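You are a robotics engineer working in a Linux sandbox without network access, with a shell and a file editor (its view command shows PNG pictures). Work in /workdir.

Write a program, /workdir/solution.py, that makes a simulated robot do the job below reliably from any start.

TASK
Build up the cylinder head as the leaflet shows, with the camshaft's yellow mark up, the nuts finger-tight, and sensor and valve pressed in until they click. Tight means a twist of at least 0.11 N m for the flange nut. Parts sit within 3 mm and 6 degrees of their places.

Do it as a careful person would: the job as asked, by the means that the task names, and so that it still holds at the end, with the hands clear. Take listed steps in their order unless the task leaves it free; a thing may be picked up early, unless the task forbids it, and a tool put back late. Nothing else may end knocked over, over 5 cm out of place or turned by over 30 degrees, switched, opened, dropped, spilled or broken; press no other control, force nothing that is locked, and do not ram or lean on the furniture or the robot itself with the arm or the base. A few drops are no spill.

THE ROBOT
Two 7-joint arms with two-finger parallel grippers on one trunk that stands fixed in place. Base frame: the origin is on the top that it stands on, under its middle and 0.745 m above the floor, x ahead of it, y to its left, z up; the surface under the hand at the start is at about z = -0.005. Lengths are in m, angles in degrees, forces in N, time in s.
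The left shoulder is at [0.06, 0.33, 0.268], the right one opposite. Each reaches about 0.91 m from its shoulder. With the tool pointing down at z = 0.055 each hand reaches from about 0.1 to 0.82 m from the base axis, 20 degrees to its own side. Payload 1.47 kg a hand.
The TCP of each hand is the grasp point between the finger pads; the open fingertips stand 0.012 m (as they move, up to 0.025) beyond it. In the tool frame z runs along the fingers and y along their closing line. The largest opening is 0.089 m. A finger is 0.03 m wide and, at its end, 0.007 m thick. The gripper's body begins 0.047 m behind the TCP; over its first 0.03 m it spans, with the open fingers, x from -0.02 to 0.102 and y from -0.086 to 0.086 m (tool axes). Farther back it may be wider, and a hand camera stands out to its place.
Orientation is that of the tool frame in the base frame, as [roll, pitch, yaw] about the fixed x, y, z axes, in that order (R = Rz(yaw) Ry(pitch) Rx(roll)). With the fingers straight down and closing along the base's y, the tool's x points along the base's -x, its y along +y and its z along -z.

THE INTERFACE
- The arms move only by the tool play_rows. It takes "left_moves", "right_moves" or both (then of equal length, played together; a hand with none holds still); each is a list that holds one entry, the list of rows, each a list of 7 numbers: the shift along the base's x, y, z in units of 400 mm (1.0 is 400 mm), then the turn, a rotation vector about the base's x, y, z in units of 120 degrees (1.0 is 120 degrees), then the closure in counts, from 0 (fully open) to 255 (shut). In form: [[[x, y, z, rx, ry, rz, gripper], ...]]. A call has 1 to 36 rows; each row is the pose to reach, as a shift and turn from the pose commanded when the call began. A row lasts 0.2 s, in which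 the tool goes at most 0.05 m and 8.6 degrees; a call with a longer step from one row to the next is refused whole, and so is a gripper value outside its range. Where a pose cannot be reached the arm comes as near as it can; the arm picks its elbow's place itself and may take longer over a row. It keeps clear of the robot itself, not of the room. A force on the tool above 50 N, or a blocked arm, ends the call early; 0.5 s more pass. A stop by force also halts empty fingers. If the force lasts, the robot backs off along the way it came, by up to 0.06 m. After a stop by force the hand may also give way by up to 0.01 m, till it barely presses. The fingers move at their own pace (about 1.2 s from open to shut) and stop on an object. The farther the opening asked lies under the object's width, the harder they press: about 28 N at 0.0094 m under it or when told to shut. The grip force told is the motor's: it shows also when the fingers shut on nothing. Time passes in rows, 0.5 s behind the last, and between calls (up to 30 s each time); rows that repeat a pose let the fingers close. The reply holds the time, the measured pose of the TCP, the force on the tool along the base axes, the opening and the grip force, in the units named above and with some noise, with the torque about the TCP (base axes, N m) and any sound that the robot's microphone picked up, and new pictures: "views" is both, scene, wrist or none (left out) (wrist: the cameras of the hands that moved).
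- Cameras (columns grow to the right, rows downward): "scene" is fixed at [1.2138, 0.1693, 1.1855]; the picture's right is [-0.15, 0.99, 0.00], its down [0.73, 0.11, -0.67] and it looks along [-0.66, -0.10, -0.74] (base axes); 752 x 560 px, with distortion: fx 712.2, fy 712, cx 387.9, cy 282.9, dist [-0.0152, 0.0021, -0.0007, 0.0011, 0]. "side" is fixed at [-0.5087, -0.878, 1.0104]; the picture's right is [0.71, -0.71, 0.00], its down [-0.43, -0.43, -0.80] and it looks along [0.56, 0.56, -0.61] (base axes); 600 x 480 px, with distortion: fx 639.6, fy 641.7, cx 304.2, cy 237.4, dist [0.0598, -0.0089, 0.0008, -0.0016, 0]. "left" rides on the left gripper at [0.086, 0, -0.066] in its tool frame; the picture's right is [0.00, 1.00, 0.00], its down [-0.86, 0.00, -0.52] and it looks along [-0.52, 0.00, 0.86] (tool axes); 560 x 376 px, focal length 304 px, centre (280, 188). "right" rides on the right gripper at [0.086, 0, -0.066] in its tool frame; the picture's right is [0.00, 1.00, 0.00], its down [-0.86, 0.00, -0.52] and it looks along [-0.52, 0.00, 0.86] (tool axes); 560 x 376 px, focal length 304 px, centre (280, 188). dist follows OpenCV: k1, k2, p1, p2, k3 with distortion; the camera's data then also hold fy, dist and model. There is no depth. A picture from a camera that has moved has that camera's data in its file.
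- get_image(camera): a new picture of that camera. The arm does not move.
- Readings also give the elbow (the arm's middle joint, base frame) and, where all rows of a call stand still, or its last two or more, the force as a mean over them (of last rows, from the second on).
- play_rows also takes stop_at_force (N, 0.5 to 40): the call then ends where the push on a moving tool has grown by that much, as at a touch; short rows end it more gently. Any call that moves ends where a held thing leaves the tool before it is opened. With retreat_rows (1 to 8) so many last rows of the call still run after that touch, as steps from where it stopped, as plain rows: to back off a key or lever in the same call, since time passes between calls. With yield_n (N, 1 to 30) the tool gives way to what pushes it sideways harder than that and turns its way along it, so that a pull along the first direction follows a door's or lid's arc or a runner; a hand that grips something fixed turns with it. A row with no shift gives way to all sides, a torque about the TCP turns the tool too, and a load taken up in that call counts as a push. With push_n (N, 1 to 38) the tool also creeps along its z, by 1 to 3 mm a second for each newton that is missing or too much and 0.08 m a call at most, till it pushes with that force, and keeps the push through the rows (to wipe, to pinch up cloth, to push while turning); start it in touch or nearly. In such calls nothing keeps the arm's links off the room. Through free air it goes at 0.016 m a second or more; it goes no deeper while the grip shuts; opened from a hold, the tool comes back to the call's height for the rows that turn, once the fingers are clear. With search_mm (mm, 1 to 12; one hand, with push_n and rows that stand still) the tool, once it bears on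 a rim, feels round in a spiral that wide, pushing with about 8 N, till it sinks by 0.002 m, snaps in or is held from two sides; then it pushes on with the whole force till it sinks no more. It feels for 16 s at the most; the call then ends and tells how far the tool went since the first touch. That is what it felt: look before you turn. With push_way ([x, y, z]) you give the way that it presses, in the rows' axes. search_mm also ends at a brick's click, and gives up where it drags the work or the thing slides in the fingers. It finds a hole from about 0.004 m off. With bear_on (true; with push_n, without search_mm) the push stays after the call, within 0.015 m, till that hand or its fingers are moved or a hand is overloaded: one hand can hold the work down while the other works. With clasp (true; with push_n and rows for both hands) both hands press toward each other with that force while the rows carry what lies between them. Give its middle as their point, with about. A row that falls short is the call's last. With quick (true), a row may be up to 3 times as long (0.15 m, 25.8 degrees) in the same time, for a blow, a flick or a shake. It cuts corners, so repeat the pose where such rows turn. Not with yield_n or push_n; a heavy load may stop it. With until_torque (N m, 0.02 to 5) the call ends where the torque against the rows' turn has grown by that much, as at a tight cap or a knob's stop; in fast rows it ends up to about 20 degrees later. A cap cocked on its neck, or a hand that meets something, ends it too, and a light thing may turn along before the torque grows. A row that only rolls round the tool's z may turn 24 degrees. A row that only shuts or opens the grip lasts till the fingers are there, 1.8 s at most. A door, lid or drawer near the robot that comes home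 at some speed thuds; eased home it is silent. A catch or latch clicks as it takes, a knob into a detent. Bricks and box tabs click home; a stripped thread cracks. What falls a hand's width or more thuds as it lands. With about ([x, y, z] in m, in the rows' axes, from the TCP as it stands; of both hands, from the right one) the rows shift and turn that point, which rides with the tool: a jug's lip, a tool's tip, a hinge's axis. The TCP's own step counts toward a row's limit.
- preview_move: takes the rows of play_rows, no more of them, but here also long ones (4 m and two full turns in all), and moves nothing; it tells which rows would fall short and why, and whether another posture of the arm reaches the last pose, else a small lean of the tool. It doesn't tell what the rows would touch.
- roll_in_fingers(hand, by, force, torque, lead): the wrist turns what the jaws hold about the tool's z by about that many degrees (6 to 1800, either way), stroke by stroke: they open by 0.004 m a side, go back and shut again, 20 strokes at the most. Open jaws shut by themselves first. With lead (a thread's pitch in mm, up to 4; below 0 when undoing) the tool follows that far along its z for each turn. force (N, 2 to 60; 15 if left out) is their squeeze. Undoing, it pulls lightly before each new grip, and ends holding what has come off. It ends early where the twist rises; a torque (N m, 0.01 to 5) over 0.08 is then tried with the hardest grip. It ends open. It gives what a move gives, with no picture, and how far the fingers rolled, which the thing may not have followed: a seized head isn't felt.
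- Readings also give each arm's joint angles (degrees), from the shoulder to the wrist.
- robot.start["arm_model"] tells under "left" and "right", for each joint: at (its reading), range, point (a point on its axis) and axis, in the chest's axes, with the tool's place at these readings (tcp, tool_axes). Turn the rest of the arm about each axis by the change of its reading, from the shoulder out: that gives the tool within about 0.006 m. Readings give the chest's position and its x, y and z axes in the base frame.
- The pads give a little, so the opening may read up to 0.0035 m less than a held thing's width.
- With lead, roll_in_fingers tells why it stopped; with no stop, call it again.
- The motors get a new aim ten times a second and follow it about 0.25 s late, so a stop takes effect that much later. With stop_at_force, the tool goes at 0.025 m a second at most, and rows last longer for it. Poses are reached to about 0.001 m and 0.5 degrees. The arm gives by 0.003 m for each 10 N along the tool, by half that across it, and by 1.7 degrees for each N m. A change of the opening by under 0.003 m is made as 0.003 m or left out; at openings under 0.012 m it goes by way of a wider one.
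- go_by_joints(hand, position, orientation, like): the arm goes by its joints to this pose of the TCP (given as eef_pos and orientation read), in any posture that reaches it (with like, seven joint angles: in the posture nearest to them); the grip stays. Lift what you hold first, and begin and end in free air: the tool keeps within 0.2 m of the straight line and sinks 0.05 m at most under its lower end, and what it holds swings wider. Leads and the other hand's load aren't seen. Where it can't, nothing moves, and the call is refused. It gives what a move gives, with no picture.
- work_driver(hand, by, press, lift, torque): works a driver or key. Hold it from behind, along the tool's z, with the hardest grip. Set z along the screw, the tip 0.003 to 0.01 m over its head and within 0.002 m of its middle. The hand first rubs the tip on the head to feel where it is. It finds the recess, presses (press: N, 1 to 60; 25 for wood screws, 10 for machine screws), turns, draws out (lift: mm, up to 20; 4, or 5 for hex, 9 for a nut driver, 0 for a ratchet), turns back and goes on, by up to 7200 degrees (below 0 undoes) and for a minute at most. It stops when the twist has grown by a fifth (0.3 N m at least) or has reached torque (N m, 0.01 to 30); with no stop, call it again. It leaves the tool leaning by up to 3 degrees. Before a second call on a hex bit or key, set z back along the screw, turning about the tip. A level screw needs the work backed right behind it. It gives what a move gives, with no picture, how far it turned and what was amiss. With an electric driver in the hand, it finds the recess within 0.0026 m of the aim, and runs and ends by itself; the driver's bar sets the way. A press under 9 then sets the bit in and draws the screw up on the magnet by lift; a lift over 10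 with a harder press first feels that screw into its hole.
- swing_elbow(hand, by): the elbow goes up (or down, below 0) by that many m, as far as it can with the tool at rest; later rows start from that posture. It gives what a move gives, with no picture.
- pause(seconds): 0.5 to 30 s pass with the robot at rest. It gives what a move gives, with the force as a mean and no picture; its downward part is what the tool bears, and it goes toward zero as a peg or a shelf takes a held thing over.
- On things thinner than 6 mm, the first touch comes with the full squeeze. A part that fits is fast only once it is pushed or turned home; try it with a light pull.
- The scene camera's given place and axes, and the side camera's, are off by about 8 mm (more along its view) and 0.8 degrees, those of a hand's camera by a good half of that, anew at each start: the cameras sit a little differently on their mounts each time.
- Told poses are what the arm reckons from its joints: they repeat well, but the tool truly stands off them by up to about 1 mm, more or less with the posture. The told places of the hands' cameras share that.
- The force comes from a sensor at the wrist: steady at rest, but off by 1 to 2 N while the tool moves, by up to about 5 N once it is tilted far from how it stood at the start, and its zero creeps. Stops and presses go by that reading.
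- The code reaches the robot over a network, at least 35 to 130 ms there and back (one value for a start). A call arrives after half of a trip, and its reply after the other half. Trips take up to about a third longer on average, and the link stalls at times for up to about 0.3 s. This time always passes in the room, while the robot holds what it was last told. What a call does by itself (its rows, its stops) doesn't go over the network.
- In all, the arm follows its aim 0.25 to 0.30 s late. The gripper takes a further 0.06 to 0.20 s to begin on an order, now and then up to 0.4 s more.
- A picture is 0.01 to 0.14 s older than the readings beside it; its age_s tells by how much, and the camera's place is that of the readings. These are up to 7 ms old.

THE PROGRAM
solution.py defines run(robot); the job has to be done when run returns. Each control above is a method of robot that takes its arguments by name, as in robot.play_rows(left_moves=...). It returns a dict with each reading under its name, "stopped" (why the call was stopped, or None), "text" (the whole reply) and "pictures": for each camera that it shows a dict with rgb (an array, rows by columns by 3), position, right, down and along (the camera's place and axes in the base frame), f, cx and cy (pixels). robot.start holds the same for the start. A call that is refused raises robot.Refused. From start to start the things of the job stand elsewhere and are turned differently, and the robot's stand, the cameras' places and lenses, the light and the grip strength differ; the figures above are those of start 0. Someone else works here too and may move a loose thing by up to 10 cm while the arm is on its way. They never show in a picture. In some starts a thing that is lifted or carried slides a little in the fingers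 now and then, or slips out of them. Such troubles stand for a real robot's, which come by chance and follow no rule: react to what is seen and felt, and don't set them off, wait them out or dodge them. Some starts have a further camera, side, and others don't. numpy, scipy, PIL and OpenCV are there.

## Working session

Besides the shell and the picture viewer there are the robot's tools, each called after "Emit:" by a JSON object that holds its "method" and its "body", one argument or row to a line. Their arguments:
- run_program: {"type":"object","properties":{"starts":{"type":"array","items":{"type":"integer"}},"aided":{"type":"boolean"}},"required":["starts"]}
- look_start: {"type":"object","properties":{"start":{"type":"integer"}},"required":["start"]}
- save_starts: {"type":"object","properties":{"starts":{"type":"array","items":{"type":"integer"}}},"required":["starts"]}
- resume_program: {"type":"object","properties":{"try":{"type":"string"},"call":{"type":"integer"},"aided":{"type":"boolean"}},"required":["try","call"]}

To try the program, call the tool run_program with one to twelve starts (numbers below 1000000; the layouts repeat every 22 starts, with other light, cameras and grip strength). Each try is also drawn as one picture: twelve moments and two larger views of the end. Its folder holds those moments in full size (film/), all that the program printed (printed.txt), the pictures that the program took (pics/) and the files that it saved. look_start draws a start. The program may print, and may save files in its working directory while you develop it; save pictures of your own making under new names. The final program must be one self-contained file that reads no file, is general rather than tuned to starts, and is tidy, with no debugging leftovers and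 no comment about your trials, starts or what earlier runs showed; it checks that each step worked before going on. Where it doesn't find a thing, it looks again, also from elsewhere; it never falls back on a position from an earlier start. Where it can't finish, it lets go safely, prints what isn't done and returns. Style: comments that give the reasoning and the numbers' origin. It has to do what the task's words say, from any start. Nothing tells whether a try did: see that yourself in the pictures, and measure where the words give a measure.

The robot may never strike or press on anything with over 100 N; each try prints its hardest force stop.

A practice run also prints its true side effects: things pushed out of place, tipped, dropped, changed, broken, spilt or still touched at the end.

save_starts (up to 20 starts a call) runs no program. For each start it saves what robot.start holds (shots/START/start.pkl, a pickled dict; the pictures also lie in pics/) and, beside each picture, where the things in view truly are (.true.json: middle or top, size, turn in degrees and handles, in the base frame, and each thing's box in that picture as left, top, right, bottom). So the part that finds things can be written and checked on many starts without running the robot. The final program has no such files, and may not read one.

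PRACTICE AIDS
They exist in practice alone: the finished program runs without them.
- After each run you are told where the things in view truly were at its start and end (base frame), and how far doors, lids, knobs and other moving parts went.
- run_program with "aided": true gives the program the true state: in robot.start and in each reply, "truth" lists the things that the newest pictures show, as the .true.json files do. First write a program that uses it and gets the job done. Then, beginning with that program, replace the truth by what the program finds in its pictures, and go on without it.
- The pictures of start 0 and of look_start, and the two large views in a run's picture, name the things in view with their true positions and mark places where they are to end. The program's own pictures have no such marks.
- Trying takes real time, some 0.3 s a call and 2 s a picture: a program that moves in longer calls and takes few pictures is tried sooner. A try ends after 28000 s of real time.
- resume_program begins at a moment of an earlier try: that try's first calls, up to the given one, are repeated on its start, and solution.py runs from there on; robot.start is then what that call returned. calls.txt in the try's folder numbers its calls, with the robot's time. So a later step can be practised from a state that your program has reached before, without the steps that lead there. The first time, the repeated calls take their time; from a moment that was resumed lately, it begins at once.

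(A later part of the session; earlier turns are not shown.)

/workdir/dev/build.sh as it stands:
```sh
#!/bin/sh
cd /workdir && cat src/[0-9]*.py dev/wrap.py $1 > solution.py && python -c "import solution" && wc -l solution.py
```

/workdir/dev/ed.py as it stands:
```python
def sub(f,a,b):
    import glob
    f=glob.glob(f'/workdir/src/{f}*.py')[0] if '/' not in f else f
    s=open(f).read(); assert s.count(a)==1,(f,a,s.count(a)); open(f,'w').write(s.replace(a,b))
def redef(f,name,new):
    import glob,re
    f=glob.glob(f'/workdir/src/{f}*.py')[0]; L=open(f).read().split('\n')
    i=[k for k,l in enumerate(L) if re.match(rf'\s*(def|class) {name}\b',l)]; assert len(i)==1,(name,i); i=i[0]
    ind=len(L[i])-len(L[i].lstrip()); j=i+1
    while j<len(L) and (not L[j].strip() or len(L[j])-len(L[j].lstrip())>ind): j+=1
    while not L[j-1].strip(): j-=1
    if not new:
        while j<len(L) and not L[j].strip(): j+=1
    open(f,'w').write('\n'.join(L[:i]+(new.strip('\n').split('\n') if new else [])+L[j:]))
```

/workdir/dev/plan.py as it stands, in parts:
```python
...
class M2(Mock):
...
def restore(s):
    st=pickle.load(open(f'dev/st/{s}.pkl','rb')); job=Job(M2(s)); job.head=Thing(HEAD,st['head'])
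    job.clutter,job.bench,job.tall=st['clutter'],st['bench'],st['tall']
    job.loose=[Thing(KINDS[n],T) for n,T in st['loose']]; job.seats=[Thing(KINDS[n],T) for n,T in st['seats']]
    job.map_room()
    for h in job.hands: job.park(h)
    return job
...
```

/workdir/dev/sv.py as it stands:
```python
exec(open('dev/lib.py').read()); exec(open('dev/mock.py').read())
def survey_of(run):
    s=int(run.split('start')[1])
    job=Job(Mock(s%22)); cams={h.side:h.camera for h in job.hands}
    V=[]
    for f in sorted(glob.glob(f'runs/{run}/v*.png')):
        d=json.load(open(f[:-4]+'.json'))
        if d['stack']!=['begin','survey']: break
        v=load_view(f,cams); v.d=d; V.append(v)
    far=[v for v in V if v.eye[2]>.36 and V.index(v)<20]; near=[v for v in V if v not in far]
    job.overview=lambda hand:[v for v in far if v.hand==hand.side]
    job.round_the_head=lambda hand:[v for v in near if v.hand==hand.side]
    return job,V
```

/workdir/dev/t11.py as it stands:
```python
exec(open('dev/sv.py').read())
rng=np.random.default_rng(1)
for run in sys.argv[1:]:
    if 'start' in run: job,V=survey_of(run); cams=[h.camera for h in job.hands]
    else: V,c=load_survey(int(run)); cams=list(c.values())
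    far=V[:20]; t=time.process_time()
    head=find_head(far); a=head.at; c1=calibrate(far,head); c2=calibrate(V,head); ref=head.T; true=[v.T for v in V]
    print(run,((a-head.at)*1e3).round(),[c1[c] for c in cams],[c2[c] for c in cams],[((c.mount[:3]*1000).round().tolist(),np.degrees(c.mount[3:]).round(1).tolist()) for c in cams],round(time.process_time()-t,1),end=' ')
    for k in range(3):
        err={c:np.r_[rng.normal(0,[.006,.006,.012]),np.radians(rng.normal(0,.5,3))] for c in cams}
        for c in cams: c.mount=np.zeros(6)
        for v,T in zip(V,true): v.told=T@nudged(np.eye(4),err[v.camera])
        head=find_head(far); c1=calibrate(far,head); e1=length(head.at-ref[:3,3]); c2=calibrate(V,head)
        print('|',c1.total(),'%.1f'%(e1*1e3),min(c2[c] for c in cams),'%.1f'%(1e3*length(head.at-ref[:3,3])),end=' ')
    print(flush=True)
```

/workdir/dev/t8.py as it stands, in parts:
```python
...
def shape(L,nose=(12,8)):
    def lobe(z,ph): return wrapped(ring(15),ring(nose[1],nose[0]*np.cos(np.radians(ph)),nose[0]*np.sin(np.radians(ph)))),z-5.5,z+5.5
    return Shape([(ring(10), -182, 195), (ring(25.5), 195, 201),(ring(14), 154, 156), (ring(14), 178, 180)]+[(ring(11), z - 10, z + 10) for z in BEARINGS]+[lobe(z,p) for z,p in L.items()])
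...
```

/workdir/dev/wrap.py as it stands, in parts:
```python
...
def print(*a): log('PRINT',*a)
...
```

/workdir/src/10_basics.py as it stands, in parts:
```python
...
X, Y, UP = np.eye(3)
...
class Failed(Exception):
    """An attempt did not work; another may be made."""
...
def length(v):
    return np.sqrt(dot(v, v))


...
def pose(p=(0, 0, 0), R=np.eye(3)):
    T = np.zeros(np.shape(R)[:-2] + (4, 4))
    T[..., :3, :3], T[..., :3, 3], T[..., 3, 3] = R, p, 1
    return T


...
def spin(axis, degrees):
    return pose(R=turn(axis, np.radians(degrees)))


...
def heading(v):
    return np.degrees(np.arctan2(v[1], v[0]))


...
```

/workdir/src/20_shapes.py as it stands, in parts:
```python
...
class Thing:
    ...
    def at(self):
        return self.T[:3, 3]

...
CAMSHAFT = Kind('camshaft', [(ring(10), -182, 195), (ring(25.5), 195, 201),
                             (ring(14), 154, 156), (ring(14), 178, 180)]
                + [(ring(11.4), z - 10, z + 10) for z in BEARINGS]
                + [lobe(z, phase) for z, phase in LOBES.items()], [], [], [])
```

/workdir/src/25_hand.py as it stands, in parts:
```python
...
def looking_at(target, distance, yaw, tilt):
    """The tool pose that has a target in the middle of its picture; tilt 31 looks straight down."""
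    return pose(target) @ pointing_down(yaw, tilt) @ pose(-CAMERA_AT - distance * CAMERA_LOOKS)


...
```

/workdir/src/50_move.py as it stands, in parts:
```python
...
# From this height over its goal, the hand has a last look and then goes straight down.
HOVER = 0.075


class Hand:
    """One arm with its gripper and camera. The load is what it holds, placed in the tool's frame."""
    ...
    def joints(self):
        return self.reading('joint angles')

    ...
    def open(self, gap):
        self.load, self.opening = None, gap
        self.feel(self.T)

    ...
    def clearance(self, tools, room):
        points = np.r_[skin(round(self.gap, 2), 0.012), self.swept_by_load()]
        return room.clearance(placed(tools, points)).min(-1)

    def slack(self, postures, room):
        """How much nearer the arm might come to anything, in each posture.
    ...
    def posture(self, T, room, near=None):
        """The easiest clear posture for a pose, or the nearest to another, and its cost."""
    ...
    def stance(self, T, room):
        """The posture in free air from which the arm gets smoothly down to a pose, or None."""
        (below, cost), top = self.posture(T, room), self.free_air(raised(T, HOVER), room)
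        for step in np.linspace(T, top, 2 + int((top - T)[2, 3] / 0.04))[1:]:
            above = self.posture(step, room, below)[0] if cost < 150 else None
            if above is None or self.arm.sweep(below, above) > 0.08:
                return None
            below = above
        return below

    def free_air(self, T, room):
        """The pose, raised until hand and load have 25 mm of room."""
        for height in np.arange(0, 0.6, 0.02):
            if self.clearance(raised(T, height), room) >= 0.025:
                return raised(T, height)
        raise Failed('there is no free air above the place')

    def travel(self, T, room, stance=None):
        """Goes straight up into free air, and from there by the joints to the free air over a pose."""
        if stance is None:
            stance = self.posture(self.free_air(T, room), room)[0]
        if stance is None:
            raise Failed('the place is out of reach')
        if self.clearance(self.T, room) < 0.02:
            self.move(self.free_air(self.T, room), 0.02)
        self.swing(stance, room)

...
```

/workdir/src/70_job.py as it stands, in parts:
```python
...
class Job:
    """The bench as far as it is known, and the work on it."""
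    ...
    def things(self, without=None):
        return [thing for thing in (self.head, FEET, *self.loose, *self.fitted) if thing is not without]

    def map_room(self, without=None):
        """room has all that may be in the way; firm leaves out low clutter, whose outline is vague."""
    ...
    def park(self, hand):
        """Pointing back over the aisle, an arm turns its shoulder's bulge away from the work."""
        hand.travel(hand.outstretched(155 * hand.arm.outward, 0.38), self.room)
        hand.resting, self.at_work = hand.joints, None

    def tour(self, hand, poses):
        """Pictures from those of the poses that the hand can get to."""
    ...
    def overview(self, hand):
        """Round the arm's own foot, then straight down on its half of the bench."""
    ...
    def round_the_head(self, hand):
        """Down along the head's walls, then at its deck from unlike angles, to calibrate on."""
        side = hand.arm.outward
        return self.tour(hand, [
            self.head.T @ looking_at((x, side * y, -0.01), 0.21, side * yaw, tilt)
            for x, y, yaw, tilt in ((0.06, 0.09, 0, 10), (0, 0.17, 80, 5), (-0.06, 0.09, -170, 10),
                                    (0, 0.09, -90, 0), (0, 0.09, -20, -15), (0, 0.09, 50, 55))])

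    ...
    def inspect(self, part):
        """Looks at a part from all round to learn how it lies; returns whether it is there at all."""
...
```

```bash
cd /workdir; cat > dev/t12.py <<'E'
__name__='x'; import sys; ARGS=sys.argv[1:]; sys.argv=['x','0','0']
exec(open('dev/plan.py').read())
N=[]
def recognise(p,views,*a,**k): N.append(len(views)); return 1
for s in map(int,ARGS):
    job=restore(s)
    for p in job.loose:
        if p.shape is not CAMSHAFT and p.at[0]<.2:
            N.clear(); job.inspect(p)
            if not N or N[0]<3: print(s,p.shape.name,p.at.round(3),N,flush=True)
E
(timeout 400 python dev/t12.py 0 1 2 3 4 5 6 7 8 9 10 > /tmp/a.txt 2>&1 & timeout 400 python dev/t12.py 11 12 13 14 15 16 17 18 19 20 21 >/tmp/b.txt 2>&1; wait); cat /tmp/a.txt /tmp/b.txt; timeout 170 python dev/t11.py 036_start25 8| sed 's/\[(.*)\]//'; dev/build.sh dev/x36.py
```

```text
2 inlet tappet [0.103 0.505 0.006] [2]
2 flange nut [ 0.179 -0.047 -0.001] []
036_start25 [ 4. -5. 14.] [25, 18] [51, 40]  9.1 | 43 0.7 40 0.0 | 43 0.7 40 0.0 | 43 0.7 40 0.0 
8 [  4.  -3. -13.] [40, 25] [40, 25]  9.2 | 65 0.0 25 0.0 | 65 0.0 25 0.0 | 65 0.1 25 0.1 
2062 solution.py
```

```bash
cd /workdir; cat > /tmp/e.py <<'E'
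exec(open('dev/ed.py').read())
redef('70','look_around','''
    def look_around(self, place, poses):
        """Pictures of a place, three if they can be had. Near a column, the hand leans in from outside."""
        def remoteness(hand):
            return length(hand.arm.shoulder - place) - 0.1 * (hand is self.at_work)

        self.map_room()
        away = min(((place - hand.arm.shoulder * share)[:2] for hand in self.hands for share in (0, 1)),
                   key=length)
        views = []
        for hand, lean in itertools.product(sorted(self.hands, key=remoteness), (0, 20, 35)):
            if len(views) < 3:
                views += self.tour(hand, pose(place) @ spin(UP, heading(away)) @ spin(Y, lean) @ poses)
        return views
''')
redef('70','inspect','''
    def inspect(self, part):
        """Looks at a part from all round to learn how it lies; returns whether it is there at all."""
        views = self.look_around(part.at, [looking_at((0, 0, 0), 0.17, yaw, 0) @ pose(-0.015 * X)
                                           for yaw in (-135, -45, 45, 135)])
        return bool(views) and recognise(part, views, self.things(part), thorough=True) > 0.3
''')
E
python /tmp/e.py; grep -n "^def heading" -A3 src/10*; timeout 300 python dev/t12.py 0 2;  dev/build.sh dev/x36.py
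```

```text
106:def heading(v):
107-    return np.degrees(np.arctan2(v[1], v[0]))
108-
109-
2066 solution.pyTraceback (most recent call last):
  File "/workdir/dev/t12.py", line 9, in <module>
    N.clear(); job.inspect(p)
               ~~~~~~~~~~~^^^
  File "/workdir/src/70_job.py", line 181, in inspect
    views = self.look_around(part.at, [looking_at((0, 0, 0), 0.17, yaw, 0) @ pose(-0.015 * X)
                                       for yaw in (-135, -45, 45, 135)])
  File "/workdir/src/70_job.py", line 176, in look_around
    views += self.tour(hand, pose(place) @ spin(UP, heading(away)) @ spin(Y, lean) @ poses)
             ~~~~~~~~~^^^^^^^^^^^^^^^^^^^^^^^^^^^^^^^^^^^^^^^^^^^^^^^^^^^^^^^^^^^^^^^^^^^^^
  File "/workdir/src/70_job.py", line 63, in tour
    self.use(hand)
    ~~~~~~~~^^^^^^
  File "/workdir/src/70_job.py", line 53, in use
    self.park(hand.other)
    ~~~~~~~~~^^^^^^^^^^^^
  File "/workdir/src/70_job.py", line 58, in park
    hand.travel(hand.outstretched(155 * hand.arm.outward, 0.38), self.room)
    ~~~~~~~~~~~^^^^^^^^^^^^^^^^^^^^^^^^^^^^^^^^^^^^^^^^^^^^^^^^^^^^^^^^^^^^
  File "/workdir/src/50_move.py", line 175, in travel
    self.swing(stance, room)
    ~~~~~~~~~~^^^^^^^^^^^^^^
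  File "<string>", line 49, in sw
  File "/workdir/src/50_move.py", line 194, in swing
    raise Failed('there is no clear way')
x.Failed: there is no clear way
```

```bash
cd /workdir; cat src/25_hand.py | sed -n 20,200p; cat > dev/t13.py <<'E'
__name__='x'; import sys; ARGS=sys.argv[1:]; sys.argv=['x','0','0']
exec(open('dev/plan.py').read())
N=[]
def recognise(p,views,*a,**k): N.append(len(views)); return 1
for s in map(int,ARGS):
    job=restore(s)
    for p in job.loose:
        if p.shape is not CAMSHAFT and p.at[0]<.2:
            N.clear()
            try: job.inspect(p)
            except Failed as e:
                h=job.at_work; print('FAIL',e,h.side,h.joints,h.T,h.clearance(h.T,job.room),h.slack(h.joints[None],job.room),h.robot.calls[-30:]); break
            print(s,p.shape.name,p.at.round(3),N,job.at_work.side,job.at_work.joints.round(),flush=True)
E
timeout 300 python dev/t13.py 0 2
```

```text
    # Half the width, then from and to beyond the pad's face, then from and to behind the tip.
    blocks = ((15.5, 0, 7, 0, 9), (15.5, 0, 13, 9, 39), (10, 2, 22, 39, 50), (10, 0, 33, 50, 66),
              (8, 0, 41, 66, 76), (8, 0, 46, 76, 100))
    return Shape([(box(half, (far - near) / 2, 0, side * (inner + (far + near) / 2)),
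                   tip - back, tip - front)
                  for half, near, far, front, back in blocks for side in (1, -1)])


# The gripper's body in two steps, the box on its back, the camera, its strut, and the flange.
PALM = Shape([(box(21, 45), -77, -47), (box(37, 50), -150, -77), (box(13, 18, -43), -120, -82),
              (box(15, 15, 95), -100, -64), (box(29, 15, 66), -130, -85), (box(40, 40), -180, -150)])


@functools.lru_cache(None)
def skin(gap, spacing):
    """Points on the hand's blocks, about so far apart near the tips and twice that elsewhere."""
    points = []
    for block in jaws(gap).clouds + PALM.clouds:
        low, high = block.min(0), block.max(0)
        counts = np.ceil((high - low) / spacing / (1 if high[2] > 0 else 2)).astype(int)
        steps = np.indices(counts + 1).reshape(3, -1).T
        points.append(low + (high - low) * steps[(steps % counts == 0).any(1)] / counts)
    return np.concatenate(points)


def beads(capsules):
    """Capsules (from, to, radius) in mm, as the centres and radii of balls 30 mm apart, in m."""
    balls = np.concatenate([np.linspace((*a, radius), (*b, radius), 2 + int(math.dist(a, b) / 30))
                            for a, b, radius in capsules]) * MM
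    return balls[:, :3], balls[:, 3]


def distance_to(points, centres, radii):
    """From each point to the nearest of some balls; points and centres may both be stacks."""
    squares = (dot(points, points)[..., None] + dot(centres, centres)[..., None, :]
               - 2 * points @ centres.swapaxes(-1, -2))
    return (np.sqrt(abs(squares)) - radii).min(-1)


# The arms' columns, and the camera post that leans back between them.
TRUNK = beads([((60, 330, 0), (60, 330, 268), 46), ((60, -330, 0), (60, -330, 268), 46),
               ((0, 0, 100), (-200, 0, 900), 18)])


class Arm:
    """An arm's kinematics, from the joint axes that the robot reports. Postures are in degrees."""

    # For each link, capsules round the right arm as it points straight up, from its shoulder.
    LINKS = (
        [((0, 0, 0), (0, 20, 0), 50)],
        [((0, 68, 0), (0, 68, 90), 46), ((0, 68, 90), (0, 0, 150), 42)],
        [((0, 0, 150), (0, 0, 230), 45), ((0, 0, 230), (52, 0, 293), 45)],
        [((52, -65, 293), (-10, -65, 345), 44), ((-10, -65, 345), (-25, 0, 410), 40)],
        [((-25, 0, 410), (-25, 0, 490), 42), ((-25, 0, 490), (-25, -60, 560), 26),
         ((-25, -60, 560), (-25, -55, 636), 32)],
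        [((-25, -20, 636), (-101, 0, 636), 42), ((-101, 0, 636), (-101, 0, 720), 42)])
    # The same for the hand, in the tool's frame.
    HAND = (((0, 0, -95), (0, 0, -160), 45), ((0, -45, -45), (0, 45, -45), 25),
            ((30, 0, -110), (92, 0, -82), 22), ((0, -30, 5), (0, 30, 5), 0))

    def __init__(self, start, side):
        model = start['arm_model'][side]
        chest = frame(start['chest position'], start['chest axes'])
        self.range = np.array(model['range'])
        self.axis, self.point = unit(model['axis'] @ chest[:3, :3].T), placed(chest, model['point'])
        # All is referred to the posture in which every joint reads zero.
        links = self.links(-np.array(model['at']))
        self.axis = apply(links[:, :3, :3], self.axis)
        self.point = apply(links[:, :3, :3], self.point) + links[:, :3, 3]
        self.upright = links[6] @ chest @ frame(model['tcp'], model['tool_axes'])
        self.shoulder, self.outward = self.point[1], np.sign(self.point[1, 1])
        centres, radii = zip(*map(beads, self.LINKS))
        self.centres = [self.shoulder + c * [1, -self.outward, 1] for c in centres]
        self.centres.append(placed(self.upright, beads(self.HAND)[0]))
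        self.radii = np.concatenate([*radii, beads(self.HAND)[1]])
        self.link = np.repeat(range(7), [len(c) for c in self.centres])

    def links(self, postures):
        """How each link has moved from the zero posture, for one posture or a stack."""
        moved = [np.eye(4)]
        for axis, point, angles in zip(self.axis, self.point, np.radians(postures).T):
            R = turn(axis, angles)
            moved.append(moved[-1] @ pose(point - R @ point, R))
        return np.array(moved[1:])

    def tool(self, postures):
        return self.links(postures)[6] @ self.upright

    def balls(self, postures):
        return np.concatenate(list(map(placed, self.links(postures), self.centres)), -2)

    def sweep(self, a, b):
        """How far any part from the elbow on moves between two postures."""
        return length(self.balls(a) - self.balls(b))[self.link > 1].max()

    def postures(self, T):
        """Postures that reach a tool pose: for each angle of the last joint, in closed form."""
        a, shoulder, elbow, wrist = self.axis, *self.point[1::2]
        last = T @ inverse(self.upright)
        q7 = np.radians(np.arange(-170, 171))
        R6 = last[:3, :3] @ turn(a[6], -q7)
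        reach = placed(last, self.point[6]) + R6 @ (wrist - self.point[6]) - shoulder
        # The distance from shoulder to wrist sets the elbow.
        upper, fore = length(elbow - shoulder), length(wrist - elbow)
        bend = (upper**2 + fore**2 - dot(reach, reach)) / (2 * upper * fore)
        q4 = angle_about(a[3], wrist - elbow, shoulder - elbow) - np.arccos(bend.clip(-1, 1))
        q4 = (q4 + np.pi / 2) % (2 * np.pi) - np.pi / 2
        R4 = turn(a[3], q4)
        bent, aim = unit(elbow - shoulder + R4 @ (wrist - elbow)), unit(reach)
        normal = unit(np.cross(bent, aim))
        aimed = turn(normal, angle_about(normal, bent, aim))
        # The arm then swivels about that line until the fifth and sixth axes are square.
        a5, a6 = apply(aimed, R4 @ a[4]), R6 @ a[5]
        fixed = dot(aim, a5) * dot(aim, a6)
        c, s = dot(a5, a6) - fixed, dot(np.cross(aim, a5), a6)
        square = -fixed / np.maximum(np.hypot(c, s), 1e-9)
        found = []
        for branch, side in itertools.product((1, -1), repeat=2):
            R3 = turn(aim, np.arctan2(s, c) + branch * np.arccos(square.clip(-1, 1))) @ aimed
            R56, a2 = (R3 @ R4).swapaxes(1, 2) @ R6, side * unit(np.cross(a[0], R3 @ a[2]))
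            found.append(np.c_[
                angle_about(a[0], a[1], a2), angle_about(a2, a[2], R3 @ a[2]),
                -angle_about(a[2], a[1], apply(R3.swapaxes(1, 2), a2)), q4,
                angle_about(a[4], a[5], R56 @ a[5]), -angle_about(a[5], a[4], a[4] @ R56), q7,
            ][(abs(bend) < 1) & (abs(square) < 1)])
        q = np.degrees(np.concatenate(found))
        # Postures with the wrist turned over are left out: the controller does not always find them.
        return q[((q > self.range[:, 0] + 6) & (q < self.range[:, 1] - 6)).all(1)
                 & (abs(q[:, 4]) < 100) & (q[:, 5] > 0)]

    def strain(self, postures, T):
        """How awkward postures are. Best is the arm facing its work, with the elbow up, the wrist
        bent the usual way and all joints far from their stops."""
        q1, q2, q3, q4, q5, q6, q7 = postures.T
        facing = -self.outward * heading(T[:3, 3] - self.shoulder)
        return (0.3 * (abs(q1 - facing) + abs(q3) + abs(q5)) + 2 * abs(q3 * np.sin(np.radians(q2)))
                + 3 * np.maximum([20 - q6, 35 - q4, q4 - 165, abs(q7) - 150], 0).sum(0))


0 bearing cap [ 0.176 -0.196  0.008] [6] right [  46.  -30.    1.  154.   -0.   76. -137.]
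0 flange nut [ 0.17  -0.403  0.001] [4] right [ -36.  -28.    1.  170.   -0.   59. -137.]
FAIL there is no clear way left [ 167.1509  110.7853  109.0838  173.9754  -73.1976  112.6638 -168.    ] [[-0.8569 -0.5155 -0.0004  0.114 ]
 [-0.5155  0.8569 -0.0001  0.5114]
 [ 0.0003  0.0001 -1.      0.0858]
 [ 0.      0.      0.      1.    ]] 0.04353756457567215 [0.0109] ['J', 'J', 'J', 'J', 'r', 'J', 'J', 'J', 'J', 'J', 'J', 'J', 'J', 'J', 'r', 'r']
```

```bash
cd /workdir; cat > /tmp/e.py <<'E'
exec(open('dev/ed.py').read())
sub('50','''        if stance is None:
            stance = self.posture(self.free_air(T, room), room)[0]
        if stance is None:
            raise Failed('the place is out of reach')
''','''        if stance is None:
            stance, cost = self.posture(self.free_air(T, room), room)
            if cost > CONTORTED:
                raise Failed('the place is out of reach')
''')
sub('50','if cost < 150 else None','if cost < CONTORTED else None')
sub('50','''HOVER = 0.075
''','''HOVER = 0.075
# A posture that costs more than this has the elbow down or the shoulder wound up.
CONTORTED = 150
''')
E
python /tmp/e.py; cat > dev/t14.py <<'E'
__name__='x'; import sys; ARGS=sys.argv[1:]; sys.argv=['x','0','0']
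exec(open('dev/plan.py').read())
for s in map(int,ARGS):
    job=restore(s); a=[len(job.round_the_head(h)) for h in job.hands]; b=[len(job.overview(h)) for h in job.hands]
    j=Job(M2(s)); [j.park(h) for h in j.hands]; print(s,a,b,[len(j.overview(h)) for h in j.hands],flush=True)
E
(timeout 400 python dev/t12.py $(seq 0 21) > /tmp/a.txt 2>&1 & timeout 400 python dev/t14.py 0 1 6 10 11 20 >/tmp/b.txt 2>&1; wait); cat /tmp/a.txt /tmp/b.txt; dev/build.sh dev/x36.py
```

```text
0 [6, 6] [10, 10] [10, 10]
1 [6, 6] [10, 10] [10, 10]
6 [6, 6] [10, 10] [10, 10]
10 [6, 6] [10, 10] [10, 10]
11 [6, 6] [10, 10] [10, 10]
20 [6, 5] [10, 10] [10, 10]
2068 solution.py
```

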